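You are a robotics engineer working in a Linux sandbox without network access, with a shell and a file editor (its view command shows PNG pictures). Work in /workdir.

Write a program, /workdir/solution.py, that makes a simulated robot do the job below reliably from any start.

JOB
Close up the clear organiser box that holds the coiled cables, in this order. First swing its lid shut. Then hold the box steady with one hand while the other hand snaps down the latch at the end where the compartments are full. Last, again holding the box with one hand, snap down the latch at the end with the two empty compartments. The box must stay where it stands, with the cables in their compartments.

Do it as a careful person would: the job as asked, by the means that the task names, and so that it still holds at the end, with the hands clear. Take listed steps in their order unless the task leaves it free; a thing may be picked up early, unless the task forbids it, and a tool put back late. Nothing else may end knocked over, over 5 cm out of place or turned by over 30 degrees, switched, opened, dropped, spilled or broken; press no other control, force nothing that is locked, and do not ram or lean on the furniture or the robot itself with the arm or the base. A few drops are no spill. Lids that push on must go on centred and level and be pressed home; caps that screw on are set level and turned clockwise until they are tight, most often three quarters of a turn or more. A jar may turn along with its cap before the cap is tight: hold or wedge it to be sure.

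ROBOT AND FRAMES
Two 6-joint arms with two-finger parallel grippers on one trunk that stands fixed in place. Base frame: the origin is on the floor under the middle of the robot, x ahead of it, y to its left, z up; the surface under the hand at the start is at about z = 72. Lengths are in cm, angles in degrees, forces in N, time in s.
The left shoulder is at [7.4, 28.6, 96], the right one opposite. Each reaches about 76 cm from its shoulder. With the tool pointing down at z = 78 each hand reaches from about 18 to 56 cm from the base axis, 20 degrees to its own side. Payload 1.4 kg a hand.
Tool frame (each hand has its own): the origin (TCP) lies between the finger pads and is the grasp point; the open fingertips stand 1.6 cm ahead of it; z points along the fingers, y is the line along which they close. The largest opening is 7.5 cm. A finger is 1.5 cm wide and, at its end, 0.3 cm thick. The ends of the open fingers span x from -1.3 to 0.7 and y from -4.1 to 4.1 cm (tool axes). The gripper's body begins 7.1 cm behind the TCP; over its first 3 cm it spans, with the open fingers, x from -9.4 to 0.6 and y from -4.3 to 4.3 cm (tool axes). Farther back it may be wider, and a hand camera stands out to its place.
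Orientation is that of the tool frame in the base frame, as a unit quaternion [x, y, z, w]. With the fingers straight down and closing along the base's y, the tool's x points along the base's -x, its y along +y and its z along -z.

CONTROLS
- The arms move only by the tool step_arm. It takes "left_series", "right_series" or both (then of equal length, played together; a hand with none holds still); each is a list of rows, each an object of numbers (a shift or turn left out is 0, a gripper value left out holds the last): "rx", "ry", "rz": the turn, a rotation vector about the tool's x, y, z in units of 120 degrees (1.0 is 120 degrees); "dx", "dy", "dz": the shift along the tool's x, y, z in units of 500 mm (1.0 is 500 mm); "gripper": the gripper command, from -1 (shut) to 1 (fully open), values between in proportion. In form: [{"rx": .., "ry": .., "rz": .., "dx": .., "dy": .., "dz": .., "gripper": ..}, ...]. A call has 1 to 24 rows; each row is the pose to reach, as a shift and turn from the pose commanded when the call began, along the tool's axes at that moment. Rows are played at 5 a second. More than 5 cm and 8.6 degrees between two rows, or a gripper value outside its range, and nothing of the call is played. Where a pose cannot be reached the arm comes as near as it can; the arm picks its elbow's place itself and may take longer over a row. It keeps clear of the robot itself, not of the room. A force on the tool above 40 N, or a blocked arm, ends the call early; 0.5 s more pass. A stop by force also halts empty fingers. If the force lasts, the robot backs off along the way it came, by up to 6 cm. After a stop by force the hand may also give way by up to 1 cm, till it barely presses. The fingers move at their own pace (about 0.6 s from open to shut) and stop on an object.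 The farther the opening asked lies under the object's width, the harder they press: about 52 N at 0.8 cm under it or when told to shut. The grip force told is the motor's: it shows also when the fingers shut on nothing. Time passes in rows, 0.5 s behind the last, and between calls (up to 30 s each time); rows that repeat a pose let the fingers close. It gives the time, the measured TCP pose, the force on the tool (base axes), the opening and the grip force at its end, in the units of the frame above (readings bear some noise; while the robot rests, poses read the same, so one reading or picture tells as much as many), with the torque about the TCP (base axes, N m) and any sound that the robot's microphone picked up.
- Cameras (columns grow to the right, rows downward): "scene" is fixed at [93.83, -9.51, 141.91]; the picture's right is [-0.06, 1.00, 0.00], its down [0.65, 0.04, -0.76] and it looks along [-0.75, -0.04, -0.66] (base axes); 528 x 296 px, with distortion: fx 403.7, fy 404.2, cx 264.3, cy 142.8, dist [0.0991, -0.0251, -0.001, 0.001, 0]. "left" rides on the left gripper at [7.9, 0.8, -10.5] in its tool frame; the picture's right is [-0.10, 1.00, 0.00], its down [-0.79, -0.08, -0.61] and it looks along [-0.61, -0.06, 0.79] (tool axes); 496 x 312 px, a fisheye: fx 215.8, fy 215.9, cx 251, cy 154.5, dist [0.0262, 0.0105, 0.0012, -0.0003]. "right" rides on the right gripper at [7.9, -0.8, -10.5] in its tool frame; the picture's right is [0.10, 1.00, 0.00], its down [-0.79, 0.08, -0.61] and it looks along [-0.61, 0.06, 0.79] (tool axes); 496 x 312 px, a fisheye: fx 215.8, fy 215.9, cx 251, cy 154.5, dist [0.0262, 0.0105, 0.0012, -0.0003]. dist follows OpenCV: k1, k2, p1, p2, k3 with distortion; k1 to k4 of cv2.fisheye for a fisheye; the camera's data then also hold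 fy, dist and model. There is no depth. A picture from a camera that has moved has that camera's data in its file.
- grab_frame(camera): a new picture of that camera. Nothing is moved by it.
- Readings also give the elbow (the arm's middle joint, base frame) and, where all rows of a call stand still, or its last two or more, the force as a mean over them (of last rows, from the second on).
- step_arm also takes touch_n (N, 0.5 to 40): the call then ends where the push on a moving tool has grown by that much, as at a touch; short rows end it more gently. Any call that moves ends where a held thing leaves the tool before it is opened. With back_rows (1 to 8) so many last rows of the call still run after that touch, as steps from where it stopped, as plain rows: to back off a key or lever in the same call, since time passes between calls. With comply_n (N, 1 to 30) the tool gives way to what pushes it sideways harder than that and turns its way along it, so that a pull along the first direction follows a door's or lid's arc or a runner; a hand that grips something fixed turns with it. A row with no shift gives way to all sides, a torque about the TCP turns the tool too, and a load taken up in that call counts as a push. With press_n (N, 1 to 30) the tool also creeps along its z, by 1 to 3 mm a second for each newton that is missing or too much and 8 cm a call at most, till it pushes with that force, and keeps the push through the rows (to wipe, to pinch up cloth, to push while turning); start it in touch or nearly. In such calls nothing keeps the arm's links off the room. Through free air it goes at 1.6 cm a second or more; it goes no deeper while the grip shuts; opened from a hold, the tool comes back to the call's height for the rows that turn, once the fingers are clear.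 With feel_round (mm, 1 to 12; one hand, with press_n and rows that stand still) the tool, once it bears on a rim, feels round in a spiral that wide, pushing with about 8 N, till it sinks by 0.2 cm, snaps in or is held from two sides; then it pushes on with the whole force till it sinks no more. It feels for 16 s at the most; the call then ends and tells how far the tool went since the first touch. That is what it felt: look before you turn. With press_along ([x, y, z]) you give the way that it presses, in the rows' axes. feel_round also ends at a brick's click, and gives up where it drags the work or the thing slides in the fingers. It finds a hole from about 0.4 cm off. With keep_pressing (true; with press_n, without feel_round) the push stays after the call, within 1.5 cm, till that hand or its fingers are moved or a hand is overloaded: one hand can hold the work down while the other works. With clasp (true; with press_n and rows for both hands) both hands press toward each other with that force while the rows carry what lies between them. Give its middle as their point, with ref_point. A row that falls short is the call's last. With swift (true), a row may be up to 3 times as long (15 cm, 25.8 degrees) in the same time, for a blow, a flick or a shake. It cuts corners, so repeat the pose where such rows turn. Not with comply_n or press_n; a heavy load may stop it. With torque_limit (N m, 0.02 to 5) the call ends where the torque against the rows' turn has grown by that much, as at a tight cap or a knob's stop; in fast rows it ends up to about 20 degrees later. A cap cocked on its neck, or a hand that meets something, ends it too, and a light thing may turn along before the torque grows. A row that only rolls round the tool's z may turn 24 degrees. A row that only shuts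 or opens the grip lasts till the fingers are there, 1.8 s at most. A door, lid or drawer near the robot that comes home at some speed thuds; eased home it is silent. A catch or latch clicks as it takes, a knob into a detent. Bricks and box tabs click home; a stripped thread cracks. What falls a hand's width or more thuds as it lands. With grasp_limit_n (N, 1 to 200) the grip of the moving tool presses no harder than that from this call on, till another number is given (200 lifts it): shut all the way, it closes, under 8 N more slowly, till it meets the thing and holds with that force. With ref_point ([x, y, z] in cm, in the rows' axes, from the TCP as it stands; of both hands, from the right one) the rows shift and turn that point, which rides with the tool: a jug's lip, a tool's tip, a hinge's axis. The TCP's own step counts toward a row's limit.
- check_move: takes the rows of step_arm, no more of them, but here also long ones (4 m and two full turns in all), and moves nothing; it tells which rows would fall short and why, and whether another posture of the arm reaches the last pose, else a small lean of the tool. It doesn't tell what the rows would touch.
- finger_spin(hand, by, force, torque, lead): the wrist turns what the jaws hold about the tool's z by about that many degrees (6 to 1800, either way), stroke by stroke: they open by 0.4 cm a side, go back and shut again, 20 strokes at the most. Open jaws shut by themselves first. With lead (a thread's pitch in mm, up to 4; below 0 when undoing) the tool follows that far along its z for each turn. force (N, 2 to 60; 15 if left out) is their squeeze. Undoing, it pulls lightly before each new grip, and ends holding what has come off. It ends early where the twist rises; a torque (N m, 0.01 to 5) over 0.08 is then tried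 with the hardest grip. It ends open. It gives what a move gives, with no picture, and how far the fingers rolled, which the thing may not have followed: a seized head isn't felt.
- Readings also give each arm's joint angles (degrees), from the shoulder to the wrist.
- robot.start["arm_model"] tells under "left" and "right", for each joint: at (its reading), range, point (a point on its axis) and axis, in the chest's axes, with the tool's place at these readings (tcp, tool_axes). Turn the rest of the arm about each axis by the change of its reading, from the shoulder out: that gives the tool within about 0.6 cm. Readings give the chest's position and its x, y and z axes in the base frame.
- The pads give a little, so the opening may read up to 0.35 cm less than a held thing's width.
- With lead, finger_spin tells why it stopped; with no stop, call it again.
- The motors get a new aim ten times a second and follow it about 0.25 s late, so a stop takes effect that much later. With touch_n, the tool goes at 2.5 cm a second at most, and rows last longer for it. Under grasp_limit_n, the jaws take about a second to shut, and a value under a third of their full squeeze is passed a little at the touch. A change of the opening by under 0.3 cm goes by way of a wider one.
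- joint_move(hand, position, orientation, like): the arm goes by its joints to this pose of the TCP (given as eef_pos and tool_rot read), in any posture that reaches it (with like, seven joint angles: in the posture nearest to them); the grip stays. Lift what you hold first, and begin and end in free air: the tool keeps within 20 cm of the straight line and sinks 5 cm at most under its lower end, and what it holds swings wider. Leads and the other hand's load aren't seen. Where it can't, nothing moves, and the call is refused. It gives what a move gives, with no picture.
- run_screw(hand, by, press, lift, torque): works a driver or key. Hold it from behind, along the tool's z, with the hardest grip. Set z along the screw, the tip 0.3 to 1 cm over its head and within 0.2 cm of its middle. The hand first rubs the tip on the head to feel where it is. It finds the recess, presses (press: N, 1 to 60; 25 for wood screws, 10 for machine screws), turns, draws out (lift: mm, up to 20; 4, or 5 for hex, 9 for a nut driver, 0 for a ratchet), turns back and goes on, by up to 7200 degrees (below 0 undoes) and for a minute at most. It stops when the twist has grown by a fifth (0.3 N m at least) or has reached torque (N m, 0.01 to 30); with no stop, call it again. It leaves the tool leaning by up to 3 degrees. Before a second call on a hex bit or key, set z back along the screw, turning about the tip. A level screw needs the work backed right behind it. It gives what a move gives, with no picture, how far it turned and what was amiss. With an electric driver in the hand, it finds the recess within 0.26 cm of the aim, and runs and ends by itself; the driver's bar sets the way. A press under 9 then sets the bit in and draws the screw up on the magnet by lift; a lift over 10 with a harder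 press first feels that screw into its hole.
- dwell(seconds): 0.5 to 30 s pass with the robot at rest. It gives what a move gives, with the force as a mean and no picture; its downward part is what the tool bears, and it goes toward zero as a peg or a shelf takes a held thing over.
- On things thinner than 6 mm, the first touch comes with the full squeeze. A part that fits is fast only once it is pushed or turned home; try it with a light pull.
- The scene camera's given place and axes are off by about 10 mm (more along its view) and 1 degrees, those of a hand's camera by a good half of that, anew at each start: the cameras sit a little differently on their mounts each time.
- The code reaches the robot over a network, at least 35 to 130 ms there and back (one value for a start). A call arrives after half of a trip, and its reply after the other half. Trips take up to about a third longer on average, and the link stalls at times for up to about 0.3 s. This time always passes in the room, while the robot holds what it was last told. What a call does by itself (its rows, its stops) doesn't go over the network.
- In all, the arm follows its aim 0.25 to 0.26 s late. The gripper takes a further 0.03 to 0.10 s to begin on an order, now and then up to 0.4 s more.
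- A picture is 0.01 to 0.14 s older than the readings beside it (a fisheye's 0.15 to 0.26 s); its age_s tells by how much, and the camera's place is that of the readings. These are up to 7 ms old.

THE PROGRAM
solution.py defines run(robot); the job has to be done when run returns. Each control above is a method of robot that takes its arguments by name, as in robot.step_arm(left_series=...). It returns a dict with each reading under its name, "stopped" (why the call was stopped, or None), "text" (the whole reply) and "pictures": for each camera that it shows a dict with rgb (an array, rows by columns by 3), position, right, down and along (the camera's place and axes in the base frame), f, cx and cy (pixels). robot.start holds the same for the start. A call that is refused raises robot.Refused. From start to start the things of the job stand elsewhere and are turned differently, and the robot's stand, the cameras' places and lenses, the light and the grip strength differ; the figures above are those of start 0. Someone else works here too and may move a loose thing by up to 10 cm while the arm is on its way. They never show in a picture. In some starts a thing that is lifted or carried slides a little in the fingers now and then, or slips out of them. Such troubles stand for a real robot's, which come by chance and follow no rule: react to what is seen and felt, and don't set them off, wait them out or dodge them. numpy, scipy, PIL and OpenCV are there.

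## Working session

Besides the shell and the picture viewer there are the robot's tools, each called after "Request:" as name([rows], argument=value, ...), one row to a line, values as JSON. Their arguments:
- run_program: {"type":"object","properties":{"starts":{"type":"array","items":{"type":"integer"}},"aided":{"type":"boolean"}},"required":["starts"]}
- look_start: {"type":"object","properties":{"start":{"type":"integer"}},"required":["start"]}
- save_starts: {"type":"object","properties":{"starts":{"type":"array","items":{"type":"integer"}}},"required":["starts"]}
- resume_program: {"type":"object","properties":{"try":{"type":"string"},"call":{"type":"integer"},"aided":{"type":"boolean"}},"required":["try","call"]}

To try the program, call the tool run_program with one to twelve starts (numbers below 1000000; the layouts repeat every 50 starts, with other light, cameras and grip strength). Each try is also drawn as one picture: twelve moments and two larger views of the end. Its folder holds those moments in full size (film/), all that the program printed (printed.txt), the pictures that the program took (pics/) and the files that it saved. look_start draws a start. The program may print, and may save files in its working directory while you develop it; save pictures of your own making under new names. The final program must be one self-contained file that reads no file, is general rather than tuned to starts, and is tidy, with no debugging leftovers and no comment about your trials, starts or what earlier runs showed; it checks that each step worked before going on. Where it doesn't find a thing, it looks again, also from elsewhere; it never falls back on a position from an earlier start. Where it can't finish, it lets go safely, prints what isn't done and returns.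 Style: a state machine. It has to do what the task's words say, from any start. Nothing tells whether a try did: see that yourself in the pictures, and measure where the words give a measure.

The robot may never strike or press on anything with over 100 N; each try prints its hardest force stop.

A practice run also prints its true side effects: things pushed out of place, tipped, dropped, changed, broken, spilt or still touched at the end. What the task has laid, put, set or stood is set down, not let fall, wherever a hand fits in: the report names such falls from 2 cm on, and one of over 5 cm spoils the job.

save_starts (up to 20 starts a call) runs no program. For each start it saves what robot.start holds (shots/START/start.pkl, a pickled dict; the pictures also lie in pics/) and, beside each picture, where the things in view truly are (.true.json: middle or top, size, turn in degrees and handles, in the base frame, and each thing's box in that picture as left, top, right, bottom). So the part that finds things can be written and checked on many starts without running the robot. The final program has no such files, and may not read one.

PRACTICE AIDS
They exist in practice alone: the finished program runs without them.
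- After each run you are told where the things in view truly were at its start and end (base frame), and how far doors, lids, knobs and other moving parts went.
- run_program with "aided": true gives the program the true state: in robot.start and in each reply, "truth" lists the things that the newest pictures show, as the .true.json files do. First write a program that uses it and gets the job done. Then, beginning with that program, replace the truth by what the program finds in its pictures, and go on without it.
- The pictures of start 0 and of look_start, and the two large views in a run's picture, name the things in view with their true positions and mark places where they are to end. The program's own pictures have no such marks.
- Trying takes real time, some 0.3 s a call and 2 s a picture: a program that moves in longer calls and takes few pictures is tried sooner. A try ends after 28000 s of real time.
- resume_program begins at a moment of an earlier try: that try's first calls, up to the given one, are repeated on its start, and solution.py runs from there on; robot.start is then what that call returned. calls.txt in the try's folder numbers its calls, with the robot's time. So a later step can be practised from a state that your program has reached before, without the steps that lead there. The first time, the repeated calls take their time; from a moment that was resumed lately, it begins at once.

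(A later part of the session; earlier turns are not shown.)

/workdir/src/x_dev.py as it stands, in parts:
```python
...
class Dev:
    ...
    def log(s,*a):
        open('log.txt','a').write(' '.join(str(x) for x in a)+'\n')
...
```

Request:
run_program(starts=[17,19,15,1], aided=true)

```text
start 17: the program ran to its end; ended at 328 s after 180 calls; force stops 0; side effects: none; picture: runs/024_start17/film.png
truly, at the start (base frame, cm): organiser box lid middle [67.5, -6.1, 81.3], turned to 86.3 degrees (shut 0.0, open 200.0); clear organiser box middle [60.7, -4.3, 73.3], turned -105.0 degrees; coiled ivory cable small plug middle [55.2, -3.8, 73.5], turned 162.0 degrees; coiled ivory cable middle [57.8, -3.3, 72.7]; coiled ivory cable wide plug middle [59.3, -4.2, 73.3], turned -167.0 degrees; front left coiled white cable wide plug middle [58.1, 3.5, 73.4], turned 15.0 degrees; back middle coiled white cable wide plug middle [62.5, -5.2, 73.3], turned 26.0 degrees; front left coiled white cable middle [59.7, 2.7, 72.7]
truly, at the end (base frame, cm): organiser box lid middle [61.6, -5.2, 75.3], turned to -0.0 degrees (shut 0.0, open 200.0); clear organiser box middle [61.4, -5.2, 73.3], turned -103.0 degrees; left organiser box latch middle [56.4, 1.7, 74.4], turned to 0.0 degrees (shut 0.0, open 110.0); coiled ivory cable small plug middle [55.9, -5.0, 73.5], turned 164.0 degrees; coiled ivory cable middle [58.4, -4.2, 72.7]; coiled ivory cable wide plug middle [60.0, -5.0, 73.3], turned -163.0 degrees; front left coiled white cable wide plug middle [58.6, 2.4, 73.3], turned 21.0 degrees; back middle coiled white cable wide plug middle [63.3, -6.1, 73.4], turned 30.0 degrees; front left coiled white cable middle [60.1, 1.9, 72.7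]; front left coiled white cable small plug middle [62.6, 3.2, 73.4], turned 2.0 degrees; back middle coiled white cable middle [64.8, -6.1, 72.7]; back left coiled white cable small plug middle [64.9, 2.7, 73.4], turned 111.0 degrees; back middle coiled white cable small plug middle [66.7, -4.5, 73.3], turned 16.0 degrees
truly, parts that move: organiser box lid turns from 0 (shut) to 200 (open) degrees: 86.3 at the start, -0 to 86.3 on the way, -0 at the end; right bench drawer slides from 0 (shut) to 360 (open) mm: 0 at the start, 0 to 0 on the way, 0 at the end; socket switch turns from -7 (shut) to 7 (open) degrees: -7 at the start, -7 to -7 on the way, -7 at the end; fan switch turns from -7 (shut) to 7 (open) degrees: 7 at the start, 7 to 7 on the way, 7 at the end; fan speed dial turns from 0 (shut) to 240 (open) degrees: 0 at the start, 0 to 0 on the way, 0 at the end; left bench drawer slides from 0 (shut) to 360 (open) mm: 0 at the start, 0 to 0 on the way, 0 at the end; right organiser box latch turns from 0 (shut) to 110 (open) degrees: 88 at the start, -0 to 88 on the way, 0 at the end; left organiser box latch turns from 0 (shut) to 110 (open) degrees: 88 at the start, -0 to 88 on the way, 0 at the end
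Setback: the left fingertip stays 2.2 cm off its place
Setback: the left fingertip stays 2.9 cm off its place
The box is closed up.

start 19: the program ran to its end; ended at 499 s after 260 calls; force stops 0; side effects: coil plug c was pushed out of place; picture: runs/024_start19/film.png
truly, at the start (base frame, cm): organiser box lid middle [74.0, -5.6, 81.3], turned to 86.2 degrees (shut 0.0, open 200.0); clear organiser box middle [67.3, -3.8, 73.3], turned -105.0 degrees; right bench drawer middle [31.5, -24.2, 59.3], slid to 0.0 (shut 0.0, open 36.0)
truly, at the end (base frame, cm): organiser box lid middle [69.8, -4.3, 75.3], turned to -0.0 degrees (shut 0.0, open 200.0); clear organiser box middle [69.7, -4.3, 73.3], turned -105.0 degrees; left organiser box latch middle [65.0, 2.8, 74.4], turned to 0.0 degrees (shut 0.0, open 110.0); right organiser box latch middle [62.0, -8.0, 74.4], turned to 0.0 degrees (shut 0.0, open 110.0); right bench drawer middle [31.5, -24.2, 59.3], slid to 0.0 (shut 0.0, open 36.0)
truly, parts that move: organiser box lid turns from 0 (shut) to 200 (open) degrees: 86.2 at the start, -0 to 86.2 on the way, -0 at the end; right bench drawer slides from 0 (shut) to 360 (open) mm: 0 at the start, 0 to 0 on the way, 0 at the end; fan speed dial turns from 0 (shut) to 240 (open) degrees: 0 at the start, 0 to 0 on the way, 0 at the end; right organiser box latch turns from 0 (shut) to 110 (open) degrees: 88 at the start, 0 to 88 on the way, 0 at the end; left bench drawer slides from 0 (shut) to 360 (open) mm: 0 at the start, 0 to 0 on the way, 0 at the end; left organiser box latch turns from 0 (shut) to 110 (open) degrees: 88 at the start, -0 to 88 on the way, 0 at the end
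Setback: the left hand does not see the box where it was
Setback: the latch is not surely snapped; it stands out 1.5 cm
Setback: the latch is not surely snapped; it stands out 0.8 cm
The box is closed up.

start 15: the program ran to its end; ended at 208 s after 111 calls; force stops 0; side effects: none; picture: runs/024_start15/film.png
truly, at the start (base frame, cm): organiser box lid middle [60.8, 3.4, 81.3], turned to 86.4 degrees (shut 0.0, open 200.0); clear organiser box middle [54.8, -0.1, 73.3], turned -60.0 degrees; front left coiled white cable wide plug middle [47.4, 3.5, 73.4], turned 59.0 degrees; front left coiled white cable small plug middle [49.2, 6.5, 73.3], turned 64.0 degrees; front left coiled white cable middle [49.1, 4.1, 72.7]; coiled ivory cable small plug middle [50.5, -3.6, 73.5], turned -154.0 degrees; back left coiled white cable small plug middle [52.0, 8.0, 73.4], turned 153.0 degrees; coiled ivory cable middle [52.0, -1.5, 72.7]; coiled ivory cable wide plug middle [53.7, -1.0, 73.3], turned -123.0 degrees; back left coiled white cable middle [54.3, 7.7, 72.7]; back left coiled white cable wide plug middle [55.2, 6.0, 73.7], turned 156.0 degrees; back middle coiled white cable wide plug middle [56.8, 0.5, 73.4], turned 73.0 degrees; back middle coiled white cable small plug middle [57.8, 3.9, 73.5], turned 69.0 degrees; back middle coiled white cable middle [58.0, 1.5, 72.8]
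truly, at the end (base frame, cm): organiser box lid middle [55.3, -0.2, 75.3], turned to -0.0 degrees (shut 0.0, open 200.0); clear organiser box middle [55.1, -0.3, 73.3], turned -61.0 degrees; front left coiled white cable small plug middle [49.8, 6.5, 73.3], turned 60.0 degrees; back left coiled white cable small plug middle [52.4, 8.0, 73.5], turned 149.0 degrees; front left coiled white cable wide plug middle [47.9, 3.5, 73.4], turned 61.0 degrees; coiled ivory cable small plug middle [50.9, -3.8, 73.5], turned -154.0 degrees; front left coiled white cable middle [49.5, 4.1, 72.7]; back left coiled white cable middle [54.7, 7.5, 72.7]; back left coiled white cable wide plug middle [55.6, 5.9, 73.4], turned 158.0 degrees; coiled ivory cable middle [52.4, -1.7, 72.7]; coiled ivory cable wide plug middle [54.0, -1.2, 73.4], turned -122.0 degrees; back middle coiled white cable small plug middle [58.8, 3.9, 73.3], turned 54.0 degrees; left bench drawer middle [44.4, 19.8, 59.3], slid to 0.0 (shut 0.0, open 36.0); back middle coiled white cable wide plug middle [57.2, 0.3, 73.4], turned 74.0 degrees; back middle coiled white cable middle [58.3, 1.3, 72.7]
truly, parts that move: organiser box lid turns from 0 (shut) to 200 (open) degrees: 86.4 at the start, -0 to 86.4 on the way, -0 at the end; left bench drawer slides from 0 (shut) to 360 (open) mm: 0 at the start, 0 to 0 on the way, 0 at the end; socket switch turns from -7 (shut) to 7 (open) degrees: -7 at the start, -7 to -7 on the way, -7 at the end; fan switch turns from -7 (shut) to 7 (open) degrees: 7 at the start, 7 to 7 on the way, 7 at the end; fan speed dial turns from 0 (shut) to 240 (open) degrees: 0 at the start, 0 to 0 on the way, 0 at the end; left organiser box latch turns from 0 (shut) to 110 (open)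 degrees: 88 at the start, 0 to 88 on the way, 0 at the end; right bench drawer slides from 0 (shut) to 360 (open) mm: 0 at the start, 0 to 0 on the way, 0 at the end; right organiser box latch turns from 0 (shut) to 110 (open) degrees: 88 at the start, -0 to 88 on the way, 0 at the end
The box is closed up.

start 1: the program ran to its end; ended at 336 s after 177 calls; force stops 0; side effects: none; picture: runs/024_start1/film.png
truly, at the start (base frame, cm): organiser box lid middle [53.5, 14.5, 81.3], turned to 81.0 degrees (shut 0.0, open 200.0); clear organiser box middle [47.4, 16.2, 73.3], turned -105.0 degrees; left organiser box latch middle [53.5, 20.3, 88.5], turned to 88.0 degrees (shut 0.0, open 110.0); right organiser box latch middle [50.7, 9.5, 88.5], turned to 88.0 degrees (shut 0.0, open 110.0); coiled ivory cable small plug middle [41.9, 16.7, 73.6], turned 160.0 degrees; front left coiled white cable wide plug middle [44.7, 23.9, 73.4], turned 15.0 degrees; red cable middle [65.5, -41.0, 72.2]; coiled ivory cable middle [44.4, 17.1, 72.8]; right bench drawer middle [28.0, -20.7, 59.3], slid to 0.0 (shut 0.0, open 36.0); front left coiled white cable middle [46.4, 23.1, 72.7]; front left coiled white cable small plug middle [48.2, 24.8, 73.4], turned 18.0 degrees; coiled ivory cable wide plug middle [45.9, 16.3, 73.4], turned -165.0 degrees; back left coiled white cable small plug middle [50.9, 23.4, 73.5], turned 121.0 degrees; back middle coiled white cable wide plug middle [49.2, 15.2, 73.4], turned 25.0 degrees; back left coiled white cable wide plug middle [52.2, 20.3, 74.1], turned 117.0 degrees; back middle coiled white cable small plug middle [52.2, 16.9, 73.7], turned 26.0 degrees
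truly, at the end (base frame, cm): organiser box lid middle [48.1, 16.2, 75.3], turned to -0.0 degrees (shut 0.0, open 200.0); clear organiser box middle [47.9, 16.3, 73.3], turned -108.0 degrees; front left coiled white cable wide plug middle [45.8, 24.0, 73.4], turned 16.0 degrees; coiled ivory cable small plug middle [42.6, 17.1, 73.5], turned 157.0 degrees; front left coiled white cable middle [47.3, 23.3, 72.7]; front left coiled white cable small plug middle [49.9, 24.4, 73.4], turned -10.0 degrees; coiled ivory cable middle [45.0, 17.3, 72.7]; coiled ivory cable wide plug middle [46.5, 16.6, 73.4], turned -167.0 degrees; back left coiled white cable small plug middle [51.9, 23.5, 73.4], turned 113.0 degrees; back left coiled white cable wide plug middle [53.2, 20.2, 73.4], turned 120.0 degrees; back middle coiled white cable wide plug middle [49.7, 15.2, 73.4], turned 24.0 degrees; back left coiled white cable middle [53.4, 21.8, 72.7]; back middle coiled white cable middle [51.3, 15.0, 72.7]; back middle coiled white cable small plug middle [53.4, 16.4, 73.3], turned 7.0 degrees; right white pillow middle [19.4, -69.7, 79.4]; right bench drawer middle [28.0, -20.7, 59.3], slid to 0.0 (shut 0.0, open 36.0)
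truly, parts that move: organiser box lid turns from 0 (shut) to 200 (open) degrees: 81 at the start, -0 to 81 on the way, -0 at the end; left organiser box latch turns from 0 (shut) to 110 (open) degrees: 88 at the start, 0 to 88 on the way, 0 at the end; right organiser box latch turns from 0 (shut) to 110 (open) degrees: 88 at the start, 87.8 to 88 on the way, 87.8 at the end; right bench drawer slides from 0 (shut) to 360 (open) mm: 0 at the start, 0 to 0 on the way, 0 at the end; left bench drawer slides from 0 (shut) to 360 (open) mm: 0 at the start, 0 to 0 on the way, 0 at the end
Setback: it found no way there; nothing moved
Setback: the left arm fell short of a pose
Setback: the right arm was stopped: stopped (left hand): the arm was blocked (arm near the other arm); the commanded pose is now the measured one
Setback: the latch is not surely snapped; it stands out 0.4 cm
Setback: the right fingertip stays 2.1 cm off its place
Setback: the right arm fell short of a pose
Setback: it found no way there; nothing moved
Setback: the left arm fell short of a pose
Setback: the right arm was stopped: stopped (left hand): the arm was blocked (arm near the other arm); the commanded pose is now the measured one
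Setback: it found no way there; nothing moved
Not done: snap the latch at the full end, snap the latch at the empty end
```

```bash
cd /workdir; cat > lg.py <<'E'
import sys,re,glob
full=len(sys.argv)>2 and sys.argv[2]=='full'
for f in sorted(glob.glob(f'runs/{sys.argv[1]}*/log.txt')) if '_' not in sys.argv[1] else [f'runs/{sys.argv[1]}/log.txt']:
    print('####',f[5:-8])
    L=[re.sub(r'\[ ','[',re.sub(' +',' ',l.strip())).replace('-0.0','0').replace('88.0','88').replace('0.0,','0,').replace('None','N') for l in open(f)];o=[]
    for i,l in enumerate(L):
        if full:
            if not l.startswith('survey'):print(l[:175])
            continue
        nx=L[i+1:i+3]
        if l.startswith('see'):
            w=l.split();vs=[float(x) for x in re.search(r'vs true \[([^\]]*)',l)[1].split()];ch=[float(x) for x in re.search(r'chg \[([^\]]*)',l)[1].split()]
            hover='fold_flap' in ''.join(m for m in L[i+1:] if m.startswith('=='))[:14]
            o.append(f'{w[1]}{w[2][0]}:{w[4]}'+(f' vs{vs}' if max(map(abs,vs[:2]))>1.4 else '')+(f' chg{ch}' if hover and max(map(abs,ch))>.4 else ''));continue
        keep=l.startswith(('!!','poor','BULGE','END','== survey')) or l.startswith('press') and 'hold' in l and len(nx)>1 and nx[1].startswith('== snap')
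        if 'heard' in l:o.append(l[l.index('heard')+7:-2][:20])
        if keep:print(' '.join(o),'>' if o else '',l[:140]);o=[]
E
python lg.py 024
```

```text
#### 024_start1
thud > == survey 19.9 [0, 88, 88] d[0. 0.] 0 p0,0,0 [48. 16.38] -13.4 true [47.63 16.14] -15.0 lid 0.0 full 0.43
7r:0.57 8l:0.50 9r:0.55 chg[3.0, 0.01, 0.03] 10r:0.54 chg[-0.17, 0.17, 3.0] click click > press right [0, 0, 87.9] d[-0.1 02] 1 p-1,-5,-1 [-6.72 4.6 0.53] [3.82 0.06 -1.55] hold [3.16 5.48 3.7 ] [-3.54 -0.1 -9.81]
  !! it found no way there; nothing moved
  == survey 91.3 [0, 0, 87.9] d[-0.1 02] 1 p-2,-6,-1 [47.51 16.58] -14.6 true [47.53 16.14] -14.0 lid 0.0 full 0.77
14r:0.40 15l:0.49 > !! the left arm fell short of a pose
  == survey 129.6 [0, 0, 87.9] d[-0.1 02] 1 p-2,-7,-1 [47.89 16.1 ] -13.6 true [47.53 16.14] -14.0 lid 0.0 full 1.38
  !! the right arm was stopped: stopped (left hand): the arm was blocked (arm near the other arm); the commanded pose is now the measured one
  == survey 149.8 [0, 0, 87.9] d[-0.1 02] 1 p-2,-7,-1 [47.89 16.31] -13.6 true [47.53 16.14] -14.0 lid 0.0 full 1.79
22l:0.48 23r:0.31 24l:0.29 25l:0.32 chg[-0.26, 6.0, 0.08] > press left [0, 0, 87.9] d[0.48 0.12] -3 p-7,-15,-28 [-6.13 6.6 1.39] [3.74 -0.32 -0.61] hold [-2.57 5.17 3.45] [-1.27 0.58 -6.72]
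26l:0.49 > BULGE 0.36 cam [-7.61 10.15 20.94] [0, 0, 87.9] d[0.58 0.14] -3 p-7,-16,-28
  !! the latch is not surely snapped; it stands out 0.4 cm
  == survey 230.7 [0, 0, 87.9] d[0.58 0.14] -3 p-7,-16,-28 [47.96 16.59] -16.9 true [48.23 16.13] -18.0 lid 0.0 full 2.13
30r:0.43 31l:0.56 32r:0.43 vs[9.0, 0.74, 1.03] chg[0.03, 0.01, 6.0] 33r:0.45 chg[-0.37, 0.16, 1.0] > !! the right fingertip stays 2.1 cm off its place
  !! the right arm fell short of a pose
  == survey 284.4 [0, 0, 87.8] d[0.46 0.21] -3 p-8,-18,-28 [48.33 16.85] -16.9 true [48.13 16.23] -18.0 lid 0.0 full 2.13
  !! it found no way there; nothing moved
  == survey 287.3 [0, 0, 87.8] d[0.46 0.21] -3 p-8,-19,-28 [48.33 16.85] -16.9 true [48.13 16.23] -18.0 lid 0.0 full 2.13
  == survey 292.8 [0, 0, 87.8] d[0.46 0.21] -3 p-8,-19,-28 [47.91 16.38] -17.0 true [48.13 16.23] -18.0 lid 0.0 full 2.49
37r:0.45 38l:0.50 > !! the left arm fell short of a pose
  !! the right arm was stopped: stopped (left hand): the arm was blocked (arm near the other arm); the commanded pose is now the measured one
  == survey 333.4 [0, 0, 87.8] d[0.46 0.21] -3 p-8,-19,-28 [47.43 17.57] -17.0 true [48.13 16.23] -18.0 lid 0.0 full 2.49
  !! it found no way there; nothing moved
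  == survey 333.4 [0, 0, 87.8] d[0.46 0.21] -3 p-8,-19,-28 [47.43 17.57] -17.0 true [48.13 16.23] -18.0 lid 0.0 full 2.49
  END 336.4 [0, 0, 87.8] d[0.46 0.21] -3 p-8,-19,-28
#### 024_start15
  == survey 20.9 [86.4, N, N] d[-0. 0.] 0 p0,0,0 [57.16 04] 31.9 true [55.01 0.02] 30.0 lid 86.0 full 0.30
7l:0.47 thud > == survey 51.9 [0, 88, N] d[0.02 -0.36] 0 p-1,-6,-3 [57.56 0.45] 31.3 true [55.21 -0.28] 30.0 lid 0.0 full 0.63
11r:0.48 vs[0.52, 1.41, 1.16] 12r:0.43 13l:0.42 14r:0.43 chg[1.0, 0.05, 0.01] 15r:0.41 click click 16r:0.45 > BULGE 0.33 cam [-7.49 10.1 17.94] [0, 0, 88] d[0.16 -0.33] -1 p-2,-9,-4
17r:0.44 18l:0.42 19r:0.33 chg[0.07, -0.15, 1.0] 20r:0.36 chg[4.0, 0.08, 0.21] click click > press right [0, 0, 0] d[0.16 -0.33] -1 p-3,-14,-4 [-7.12 -5.75 1.47] [4.13 0.28 -2.64] hold [1.28 -4.67 3.36] [-2.81 1.32 -5.17]
21r:0.41 > BULGE 0.37 cam [-6.5 -12.41 17.36] [0, 0, 0.0] d[0.16 -0.33] -1 p-4,-15,-4
  END 207.6 [0, 0, 0.0] d[0.16 -0.33] -1 p-4,-15,-4
#### 024_start17
  == survey 19.8 [86.3, N, N] d[0. -0.] 0 p [61.91 -4.44] -15.7 true [60.93 -4.36] -15.0 lid 86.0 full 0.47
7r:0.43 8r:0.44 vs[-1.61, -0.48, 0.89] thud > == survey 61.0 [0, N, 88] d[0. -0.] 0 p0,-1,0 [62. -4.6] -17.2 true [60.93 -4.36] -15.0 lid 0.0 full 0.79
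12l:0.42 13r:0.34 14l:0.26 chg[6.0, 0.09, 6.0] 15l:0.28 > !! the left fingertip stays 2.2 cm off its place
  == survey 119.3 [0, 45.2, 87.9] d[0.37 -0.21] 1 p0,-2,-2 [60.82 -5.87] -15.3 true [61.23 -4.66] -14.0 lid 0.0 full 1.07
19l:0.44 20r:0.36 21l:0.27 chg[0.09, 6.0, 0.02] 22l:0.29 chg[9.0, 0.02, 3.0] click click > press left [0, 0, 87.9] d[0.27 -0.23] 1 p-1,-7,-5 [-7.18 5.63 1.42] [4.6 0.08 -2.84] hold [3.03 5.15 3.2 ] [-2.95 -0.77 -5.47]
23l:0.43 > BULGE 0.33 cam [-6.4 15.66 14.7 ] [0, 0, 87.9] d[0.27 -0.23] 1 p-1,-8,-5
24l:0.45 vs[0.86, 8.0, -0.76] 25r:0.36 26l:0.37 vs[0.88, 8.0, -0.73] chg[0.02, 1.0, 0.02] 27l:0.37 chg[2.0, -0.1, 0.22] > !! the left fingertip stays 2.9 cm off its place
  == survey 251.7 [0, 0, 48.2] d[0.91 -0.68] 2 p0,-10,-12 [62.72 -5.56] -12.0 true [61.63 -5.25] -13.0 lid 0.0 full 1.45
31l:0.38 32r:0.35 33l:0.36 chg[1.0, 4.0, 0.04] 34l:0.39 chg[-0.21, 2.0, 4.0] click click > press left [0, 0, 0] d[0.91 -0.68] 2 p0,-11,-13 [-7.02 -5.18 1.5 ] [3.65 0.09 -2.14] hold [0.72 -6. 3.64] [-3.69 -0.42 -5.73]
35l:0.44 vs[7.0, -0.33, -0.16] > BULGE 0.45 cam [-6.5 8.97 19.02] [0, 0, 0.0] d[0.91 -0.68] 2 p0,-12,-13
  END 328.4 [0, 0, 0.0] d[0.91 -0.68] 2 p0,-12,-13
#### 024_start19
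  == survey 21.1 [86.2, N, N] d[0. 0.] 0 p [69.54 -7.2 ] -15.2 true [67.53 -3.86] -15.0 lid 86.0 full 0.66
7r:0.31 vs[-0.94, 1.6, 0.47] 8r:0.38 thud > == survey 65.3 [0, N, 87.9] d[0.99 0.17] 3 p2,2,2 [70.89 -7.27] -11.5 true [68.53 -3.95] -12.0 lid 0.0 full 1.09
12l:0.39 13l:0.41 14r:0.39 15l:0.28 16l:0.28 click click > press left [0, 0, 87.8] d[1.02 0.08] 3 p1,-2,0 [-6.66 6.41 1.24] [2.7 -0.13 -0.73] hold [-4.3 2.91 3.22] [-1.8 01 -6.4 ]
17l:0.40 > BULGE 0.28 cam [-6.5 19.18 12.81] [0, 0, 87.8] d[1.02 0.08] 3 p1,-3,0
18l:0.43 19r:0.35 > poor 20 0.13 [0.31 -0.33 -0.43]
  !! the left hand does not see the box where it was
  == survey 197.5 [0, 0, 87.8] d[1.02 0.08] 3 p1,-3,0 [71.59 -6.98] -13.2 true [68.53 -4.05] -12.0 lid 0.0 full 1.40
24l:0.34 vs[2.0, -0.2, 1.28] 25l:0.44 26r:0.36 27l:0.29 chg[-0.22, 1.19, 1.0] 28l:0.24 > press left [0, 0, 87.8] d[1.82 0.18] 1 p-2,-12,-5 [-6.3 -4.1 1.24] [9.66 -0. -5.78] hold [-2.39 -5.96 2.6 ] [-0.96 0.48 -7.28]
29l:0.41 > BULGE 1.50 cam [-8.6 11.63 15.31] [0, 0, 87.7] d[1.82 0.18] 1 p-2,-13,-7
  !! the latch is not surely snapped; it stands out 1.5 cm
  == survey 308.6 [0, 0, 87.7] d[1.82 0.18] 1 p-2,-13,-7 [71.58 -6.99] -15.3 true [69.33 -4.16] -14.0 lid 0.0 full 1.89
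33l:0.35 34l:0.39 35r:0.34 36l:0.24 37l:0.28 chg[1.0, -0.1, -0.11] click > press left [0, 0, 16.0] d[2.35 0.11] 0 p-4,-30,-12 [-5.66 -3.03 1.16] [4.76 -0.45 -2.44] hold [-4.76 -5.74 3.17] [-1.19 0.65 -7.55]
38l:0.40 > BULGE 0.75 cam [-8.6 10.78 14.82] [0, 0, 16.0] d[2.35 0.11] 0 p-4,-30,-12
  !! the latch is not surely snapped; it stands out 0.8 cm
  == survey 413.2 [0, 0, 16.0] d[2.35 0.11] 0 p-4,-30,-12 [72.19 -7.53] -15.8 true [69.83 -4.36] -15.0 lid 0.0 full 2.28
42l:0.35 43l:0.39 44r:0.35 45l:0.31 chg[0.06, 0.01, 5.0] 46l:0.36 chg[6.0, 0.02, 0.05] click > press left [0, 0, 0.0] d[2.45 0.14] 0 p-5,-31,-14 [-6.77 -4.51 1.42] [2.99 -0.4 -1.46] hold [-4.74 -5.67 3.17] [-1.32 0.3 -7.29]
47l:0.45 vs[6.0, -0.84, 1.66] > BULGE 0.20 cam [-9.79 4.67 18.04] [0, 0, 0.0] d[2.45 0.14] 0 p-6,-32,-14
  END 498.8 [0, 0, 0.0] d[2.45 0.14] 0 p-6,-32,-14
```

```bash
cd /workdir && ls && cat lg.py && wc -l src/*.py && cat build.sh
```

```text
bench.pkl
bench.py
bench2.py
bench_add.py
build.sh
cam.py
devlib.py
ex1.py
ex2.py
ex3.py
ex4.py
ex5.py
ex6.py
ex7.py
fr.py
k0.py
kin.py
lay.py
lg.py
lg.sh
mont.py
o1
o2
pics
plan_test.py
runs
shots
show.py
solution.py
src
src_c4
src_c5
src_old
start0
stiff.py
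sub.py
t.py
t1.py
t10.py
t11.py
t12.py
t13.py
t14.py
t15.py
t16.py
t17.py
t18.py
t19.py
t2.py
t20.py
t21.py
t22.py
t23.py
t24.py
t25.py
t3.py
t4.py
t5.py
t6.py
t7.py
t8.py
t9.py
v
vlib.py
zoom.py
import sys,re,glob
full=len(sys.argv)>2 and sys.argv[2]=='full'
for f in sorted(glob.glob(f'runs/{sys.argv[1]}*/log.txt')) if '_' not in sys.argv[1] else [f'runs/{sys.argv[1]}/log.txt']:
    print('####',f[5:-8])
    L=[re.sub(r'\[ ','[',re.sub(' +',' ',l.strip())).replace('-0.0','0').replace('88.0','88').replace('0.0,','0,').replace('None','N') for l in open(f)];o=[]
    for i,l in enumerate(L):
        if full:
            if not l.startswith('survey'):print(l[:175])
            continue
        nx=L[i+1:i+3]
        if l.startswith('see'):
            w=l.split();vs=[float(x) for x in re.search(r'vs true \[([^\]]*)',l)[1].split()];ch=[float(x) for x in re.search(r'chg \[([^\]]*)',l)[1].split()]
            hover='fold_flap' in ''.join(m for m in L[i+1:] if m.startswith('=='))[:14]
            o.append(f'{w[1]}{w[2][0]}:{w[4]}'+(f' vs{vs}' if max(map(abs,vs[:2]))>1.4 else '')+(f' chg{ch}' if hover and max(map(abs,ch))>.4 else ''));continue
        keep=l.startswith(('!!','poor','BULGE','END','== survey')) or l.startswith('press') and 'hold' in l and len(nx)>1 and nx[1].startswith('== snap')
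        if 'heard' in l:o.append(l[l.index('heard')+7:-2][:20])
        if keep:print(' '.join(o),'>' if o else '',l[:140]);o=[]
  115 src/a_base.py
  231 src/b_arm.py
   30 src/c_cam.py
  263 src/d_see.py
  124 src/e_plan.py
  191 src/f_job.py
   25 src/x_block.py
   84 src/x_collect.py
   79 src/x_dev.py
   23 src/x_load.py
 1165 total
cd /workdir/src; cat a_base.py c_cam.py d_see.py b_arm.py e_plan.py f_job.py "$@" > ../solution.py; cd ..; python -c "import ast;ast.parse(open('solution.py').read())"
```

```bash
cd /workdir && cat src/a_base.py src/c_cam.py src/b_arm.py
```

```text
import cv2
import numpy as np
from scipy.ndimage import maximum_filter, median_filter
from scipy.spatial.distance import cdist
from scipy.spatial.transform import Rotation
from scipy.stats import theilslopes

SIDES = {"left": 1.0, "right": -1.0}
UP = np.array([0.0, 0.0, 1.0])
BENCH_Z = 72.0
RANDOM = np.random.default_rng(0)

# The box in its own frame (cm): origin on the bench under its middle, x from the latches
# to the hinge, y to the left, z up.
HALF, FOOT, CORNER, DIVIDER = (6.5, 10.15), (6.4, 10.1), 0.7, 3.4
FLOOR, RIM, LID_TOP = 0.05, 2.75, 3.25
HINGE = np.array([6.6, 0.0, 2.7])
LID_EDGE = np.array([-HALF[0], 0.0, 3.0])
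SHUT, UPRIGHT, FLAT = LID_STATES = 0.0, 86.0, 188.0
LATCH_PIVOT = np.array([-6.6, 5.55, 3.07])
FLAP_LENGTH, FLAP_WIDTH, WINDOW = 1.95, 1.9, (0.5, -0.85, -1.4)
FLAP_OPEN, FLUSH_BULGE = 88.0, 0.5

# The hand in its tool frame (cm): the shut fingertips, and balls (x, y, z, radius) round it.
TIP = np.array([0.1, 0.0, 1.6])
HAND_BALLS = np.array([
    [-1.5, 0, -2.5, 2.0], [-3.3, 0, -5.2, 3.4], [-1.5, 3, -8.5, 2.5], [-1.5, -3, -8.5, 2.5],
    [-7, 3, -8.5, 2.5], [-7, -3, -8.5, 2.5], [-4.4, 0, -12.5, 3.8], [-4.4, 0, -17, 4.0],
    [8.3, 0, -11, 2.2], [3, 0, -13, 1.5]])
FINGER_EDGES = np.array([[0, 0.28, -1], [0, -0.28, -1], [-1, 0.1, -1], [-1, -0.1, -1]])

# The joints: spring rate (N m per radian) and the lag that friction leaves (radians).
STIFFNESS = np.array([80.0, 80.0, 80.0, 10.0, 10.0, 10.0])
FRICTION_LAG = np.radians([0.25, 0.65, 0.55, 0.45, 0.35, 0.3])

# With a straighter elbow than this (degrees) the readings of pose and force are unreliable.
LEAST_BEND = 48.0

# The fingertip's ways (cm): from the lid's top edge, and in the box frame for the left latch.
HOOK_LOOKOUT = np.array([-3.0, 0.0, 8.0])
HOOK_STROKE = np.array([[3.5, 0.0, 1.2], [1.2, 0.0, -1.8], [-4.0, 0.0, -2.5]])
LATCH_LOOKOUT, LATCH_HOVER, LATCH_BELOW, LATCH_TOUCH = np.array([
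    [-8.2, 5.55, 8.5], [-7.7, 5.55, 5.0], [-7.7, 5.55, 1.4], [-7.3, 5.55, 1.4]])
APPROACH, CHECK_HEIGHT, CHECK_PLANE = 9.0, 9.0, -7.5

# Places to survey the bench from: the left fingertip, its bearing and its tilt.
LOOKOUTS = [((33, 24, 100), -35, 30), ((28, 34, 100), -50, 25), ((38, 18, 103), -10, 20)]

# How widely a fit of the box searches: (lean, turn) in degrees and (across, up) in cm.
SURVEY_SPREAD, FINE_SPREAD = (2.0, 2.0, 0.8, 0.8), (1.0, 1.0, 0.5, 0.5)
FIRST_LOOK = [(3.0, 3.0, 2.0, 2.0), (4.0, 4.0, 3.0, 3.0), (4.0, 4.0, 2.0, 2.0), (2.5, 7.0, 6.0, 1.5)]
NEXT_LOOK = [FINE_SPREAD, (1.5, 1.5, 1.0, 1.0)]
GOOD_FIT, LID_SEEN = 0.22, 0.24

# Holding: the force (N), how far off its command may lie (cm), the share that braces the push.
HOLD_FORCE, MAX_GIVE, BRACE = 12.0, 8.4, 0.55
# Snapping: the largest force (N), its dip (degrees), and where the box counts as giving way (cm).
PUSH_FORCE, PUSH_DIP, PUSH_LIMIT = 14.0, 32.0, -6.2

MAX_SETBACKS, MAX_STROKES = 10, 5


class Setback(Exception):
    """A step did not go as planned; the job looks again and repeats it."""


# ---------------------------------------------------------------------------- geometry

def turn(vector):
    """Rotation matrices for rotation vectors in radians, of any leading shape."""
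    vector = np.asarray(vector, float)
    matrices = Rotation.from_rotvec(vector.reshape(-1, 3)).as_matrix()
    return matrices.reshape(vector.shape + (3,))


def about(axis, degrees):
    return turn(np.radians(degrees)[..., None] * np.eye(3)["xyz".index(axis)])


def rotation_vector(matrix):
    vectors = Rotation.from_matrix(matrix.reshape(-1, 3, 3)).as_rotvec()
    return vectors.reshape(matrix.shape[:-1])


def frame(rotation=np.eye(3), position=np.zeros(3)):
    shape = np.broadcast_shapes(np.shape(rotation)[:-2], np.shape(position)[:-1])
    result = np.zeros(shape + (4, 4))
    result[..., :3, :3], result[..., :3, 3], result[..., 3, 3] = rotation, position, 1.0
    return result


def pivot(rotation, centre):
    """The pose that turns about a point."""
    return frame(rotation, centre - rotation @ centre)


def apply(pose, points):
    """Carries points (n, 3) or one point through poses (..., 4, 4)."""
    points = np.asarray(points, float)
    if points.ndim == 1:
        return pose[..., :3, :3] @ points + pose[..., :3, 3]
    return points @ np.swapaxes(pose[..., :3, :3], -1, -2) + pose[..., None, :3, 3]


def heading(pose):
    return np.degrees(np.arctan2(pose[..., 1, 0], pose[..., 0, 0]))


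def grid(*axes):
    return [values.ravel() for values in np.meshgrid(*map(np.asarray, axes), indexing="ij")]


def tool_rotation(bearing, tilt, roll):
    """Fingers down, then leant outward along the bearing, then rolled about themselves."""
    return about("z", bearing) @ about("y", 180.0 - np.asarray(tilt)) @ about("z", roll)

# ---------------------------------------------------------------------------- pictures

def camera_pose(picture):
    axes = np.transpose([picture["right"], picture["down"], picture["along"]])
    return frame(Rotation.from_matrix(axes).as_matrix(), picture["position"])


def series(coefficients, value):
    """1 + c0 v + c1 v^2 + ..."""
    total = 0.0
    for coefficient in coefficients[::-1]:
        total = (total + float(coefficient)) * value
    return 1.0 + total


def project(picture, points):
    """Pixels of points given in the camera's axes."""
    x, y, z = np.moveaxis(points, -1, 0)
    k = picture["dist"]
    if picture["model"] == "fisheye":
        radius = np.hypot(x, y) + 1e-9
        angle = np.arctan2(radius, z)
        scale = angle * series(k, angle * angle) / radius
    else:
        z = np.maximum(z, 1.0)
        scale = series(k[:2], np.minimum((x * x + y * y) / (z * z), 1.0)) / z
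    fx, fy, cx, cy = (float(picture[name]) for name in ("f", "fy", "cx", "cy"))
    return np.stack([fx * x * scale + cx, fy * y * scale + cy], -1)


# -------------------------------------------------------------------------------- arms

class Arm:
    """One arm: its kinematics, its latest readings and the moves of its fingertip."""

    JOINTS = [0, 1, 3, 4, 5, 6]

    def __init__(self, robot, side):
        self.robot, self.side, self.sign = robot, side, SIDES[side]
        start = robot.start
        model = start["arm_model"][side]
        chest = frame(np.transpose(start["chest axes"]), start["chest position"])
        self.zero = np.radians(model["at"])[self.JOINTS]
        self.limits = np.radians(model["range"])[self.JOINTS].T
        self.points = apply(chest, model["point"])[self.JOINTS]
        axes = np.array(model["axis"])[self.JOINTS] @ chest[:3, :3].T
        self.axes = axes / np.linalg.norm(axes, axis=1, keepdims=True)
        self.twists = np.zeros((6, 4, 4))
        self.twists[:, :3, :3] = np.cross(np.eye(3), self.axes[:, None])
        self.twists[:, :3, 3] = np.cross(self.points, self.axes)
        self.twists_squared = self.twists @ self.twists
        tool_axes = Rotation.from_matrix(np.transpose(model["tool_axes"])).as_matrix()
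        self.zero_pose = chest @ frame(tool_axes, model["tcp"])
        self.read(start)
        self.aim = self.joints
        self.rotation = self.pose[:3, :3]
        self.mount = np.linalg.inv(self.pose) @ camera_pose(start["pictures"][side])
        self.partner, self.clicks, self.way_out, self.tried = None, 0, [], []
        self.eye, self.box, self.skew = None, None, np.eye(3)

    def chain(self, joints):
        """The tool pose, and each joint's point and axis, for joint angles (..., 6)."""
        angles = (joints - self.zero)[..., None, None]
        links = np.eye(4) + np.sin(angles) * self.twists + (1 - np.cos(angles)) * self.twists_squared
        for i in range(1, 6):
            links[..., i, :, :] = links[..., i - 1, :, :] @ links[..., i, :, :]
        points = (links[..., :3, :3] @ self.points[..., None])[..., 0] + links[..., :3, 3]
        axes = (links[..., :3, :3] @ self.axes[..., None])[..., 0]
        return links[..., 5, :, :] @ self.zero_pose, points, axes

    def solve(self, rotation, tip, seed):
        """Joint angles that put the fingertip there, and whether they do."""
        goal = frame(rotation, tip)
        joints = np.broadcast_to(seed, goal.shape[:-2] + (6,))
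        for _ in range(40):
            pose, points, axes = self.chain(joints)
            here = apply(pose, TIP)
            twist = np.cross(pose[..., :3, :3], goal[..., :3, :3], axis=-2).sum(-1) / 2
            error = np.concatenate([goal[..., :3, 3] - here, 20 * twist], -1)
            miss = np.linalg.norm(error, axis=-1)
            if miss.max() < 0.005:
                break
            effect = np.concatenate([np.cross(axes, here[..., None, :] - points), 20 * axes], -1)
            normal = effect @ np.swapaxes(effect, -1, -2) + np.eye(6)
            step = np.linalg.solve(normal, effect @ error[..., None])[..., 0]
            step *= 0.4 / np.maximum(0.4, np.abs(step).max(-1, keepdims=True))
            joints = np.clip(joints + step, *self.limits)
        return joints, miss < 0.05

    def seed(self, tip):
        """An elbow-up posture that points at the given place."""
        swing = (self.bearing(tip) - self.bearing(self.points[3])) * self.axes[0, 2]
        return np.r_[self.zero[0] + np.radians(swing), np.radians([30, 70, 60, 90, 0])]

    def bearing(self, point):
        return np.degrees(np.arctan2(*(point - self.points[0])[1::-1]))

    def balls(self, joints):
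        """Centres and radii of balls that enclose the hand and the forearm."""
        pose, points, _ = self.chain(joints)
        elbow, wrist = points[..., 2:3, :], points[..., 3:4, :]
        forearm = wrist + (elbow - wrist) * np.linspace(0, 1, 5)[:, None]
        centres = np.concatenate([apply(pose, HAND_BALLS[:, :3]), points[..., 4:5, :], forearm], -2)
        return centres, np.r_[HAND_BALLS[:, 3], np.full(6, 4.8)]

    def deflection(self, joints, force):
        """How far the joints must be told beyond their place for the tip to exert that force."""
        pose, points, axes = self.chain(joints)
        levers = np.cross(axes, apply(pose, TIP)[..., None, :] - points) / 100
        return levers @ force / STIFFNESS

    def read(self, reply):
        side = self.side
        rotation = Rotation.from_quat(reply[f"{side}_tool_rot"]).as_matrix()
        self.pose = frame(rotation, reply[f"{side}_eef_pos"])
        self.tip = apply(self.pose, TIP)
        self.opening = reply[f"{side}_gripper_width"]
        angles = np.radians(reply[f"{side}_joint angles"])[self.JOINTS]
        self.joints, _ = self.solve(rotation, self.tip, angles)

    def command(self, control, **arguments):
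        """Runs a control and reads both arms. A move that falls short is a setback."""
        reply = getattr(self.robot, control)(**arguments)
        self.read(reply)
        self.partner.read(reply)
        self.clicks += reply["text"].count("click")
        if reply["stopped"]:
            self.aim, self.partner.aim = self.joints, self.partner.joints
            raise Setback(f"the {self.side} arm was stopped: {reply['stopped']}")
        if "out of reach" in reply["text"]:
            self.aim = self.joints
            raise Setback(f"the {self.side} arm fell short of a pose")

    def rows(self, path, **grip):
        """The rows that take the arm through these joint angles."""
        steps = np.linalg.inv(self.chain(self.aim)[0]) @ self.chain(np.array(path))[0]
        turns = np.degrees(rotation_vector(steps[:, :3, :3])) / 120
        values = np.c_[turns, steps[:, :3, 3] / 50].tolist()
        self.aim = path[-1]
        names = ("rx", "ry", "rz", "dx", "dy", "dz")
        return {f"{self.side}_series": [dict(zip(names, row), **grip) for row in values]}

    def play(self, path, **grip):
        for first in range(0, len(path), 24):
            self.command("step_arm", **self.rows(path[first:first + 24], **grip))

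    def set_fingers(self, value):
        self.play([self.aim] * 7, gripper=value)

    def travel(self, rotation, tip):
        """Swings through free air to a new posture."""
        joints, reachable = self.solve(rotation, tip, self.seed(tip))
        if not reachable:
            raise Setback(f"the {self.side} arm cannot reach its next posture")
        self.command("joint_move", hand=self.side, position=(tip - rotation @ TIP).tolist(),
                     orientation=Rotation.from_matrix(rotation).as_quat().tolist(),
                     like=np.insert(np.degrees(joints), 2, 0.0).tolist())
        self.aim, self.rotation = joints, rotation

    def park(self, lookout):
        tip, bearing, tilt = lookout
        self.travel(tool_rotation(self.sign * bearing, tilt, 0), np.multiply(tip, [1, self.sign, 1]))

    def come_near(self, box, rotation, spot, lid, flaps):
        """Goes to a spot above the box and finds the box from there."""
        self.tried.append(rotation)
        self.travel(rotation, apply(box, spot))
        self.box = box
        return self.locate(lid, flaps, FIRST_LOOK)

    def glide(self, tip, stride=1.5):
        """Moves the fingertip along a straight line, leading each joint by its friction lag."""
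        count = int(np.ceil(np.linalg.norm(tip - self.tip) / stride + 1e-6))
        line = np.linspace(self.tip, tip, count + 1)[1:]
        path, _ = self.solve(self.rotation, line, self.joints)
        path = path + FRICTION_LAG * np.tanh((path[-1] - self.joints) / np.radians(0.2))
        self.play(np.clip([*path, path[-1]], *self.limits))

    def place(self, spot, stride=1.5, tolerance=0.15):
        """Glides to a spot of the box and corrects what the readings show is missing."""
        goal = tip = apply(self.box, spot)
        for _ in range(4):
            self.glide(goal, stride)
            miss = np.linalg.norm(tip - self.tip)
            if miss < tolerance or miss > 1.5:
                break
            goal = goal + 0.4 * (tip - self.tip)
        if miss > max(tolerance, 0.6):
            raise Setback(f"the {self.side} fingertip stays {miss:.1f} cm off its place")

    def spot(self):
        """Where the fingertip is in the box frame."""
        return apply(np.linalg.inv(self.box), self.tip)

    def ease(self, *goals):
        """Takes the commanded joint angles of this arm, or of both, to goals in small steps."""
        moves = list(zip((self, self.partner), goals))
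        count = 1 + int(max(np.abs(goal - arm.aim).max() for arm, goal in moves) / 0.026)
        rows = {}
        for arm, goal in moves:
            rows.update(arm.rows([*np.linspace(arm.aim, goal, count + 1)[1:], goal]))
        self.command("step_arm", **rows)

    def loaded(self, tip, force):
        """The command under which the joints' spring exerts a force (N) at that place."""
        joints, _ = self.solve(self.rotation, tip, self.joints)
        return np.clip(joints + self.deflection(joints, force), *self.limits)

    def hold_force(self, joints, box):
        """The braced downward force that a posture affords before its command lies too far off."""
        loaded = joints + self.deflection(joints, -UP - BRACE * box[:3, 0])
        give = np.linalg.norm((self.chain(loaded)[0] - self.chain(joints)[0])[:3, 3])
        return min(HOLD_FORCE, MAX_GIVE / give)

    def exerted(self):
        """The fingertip's force as the joints' deflection shows it."""
        per_newton = np.transpose([self.deflection(self.joints, axis) for axis in np.eye(3)])
        return np.linalg.lstsq(per_newton / FRICTION_LAG[:, None],
                               (self.aim - self.joints) / FRICTION_LAG, rcond=None)[0]

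    def withdraw(self):
        """Takes any load off the fingertip and leaves the box by the way noted."""
        if self.way_out:
            self.ease(self.joints)
        while self.way_out:
            self.glide(self.tip + self.way_out.pop(0), 2.5)

    def picture(self):
        self.command("dwell", seconds=0.5)
        return self.robot.grab_frame(camera=self.side)["pictures"][self.side]

    def calibrate(self):
        """Finds from the open fingers how the hand's camera sits, then shuts them."""
        self.set_fingers(1.0)
        pictures = [self.picture()]
        self.park(LOOKOUTS[0])
        pictures.append(self.picture())
        self.mount = find_mount(pictures, self.mount, self.opening)
        self.set_fingers(-1.0)
        self.eye = View(pictures[0], free=clear_of_fingers(pictures[0], self.mount))

    def view(self):
        picture = self.picture()
        return View(picture, self.pose @ self.mount, self.eye.free)

    def locate(self, lid, flaps, spreads):
        """Finds the box from the fingertip, so that errors of the arm's readings drop out.

        self.box is where the box lies in terms of these readings; self.skew is how far the
        hand truly stands turned from them.
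        """
        view = self.view()
        guess = pivot(self.skew, self.tip) @ self.box
        sighting = best_sighting(view, guess, self.tip, spreads, lid, flaps)
        skew = sighting.pose[:3, :3] @ self.box[:3, :3].T
        box = pivot(skew.T, self.tip) @ sighting.pose
        if sighting.quality < GOOD_FIT or np.linalg.norm((box - self.box)[:3, 3]) > 7.0:
            raise Setback(f"the {self.side} hand does not see the box where it was")
        self.skew, self.box = skew, box
        return sighting
```

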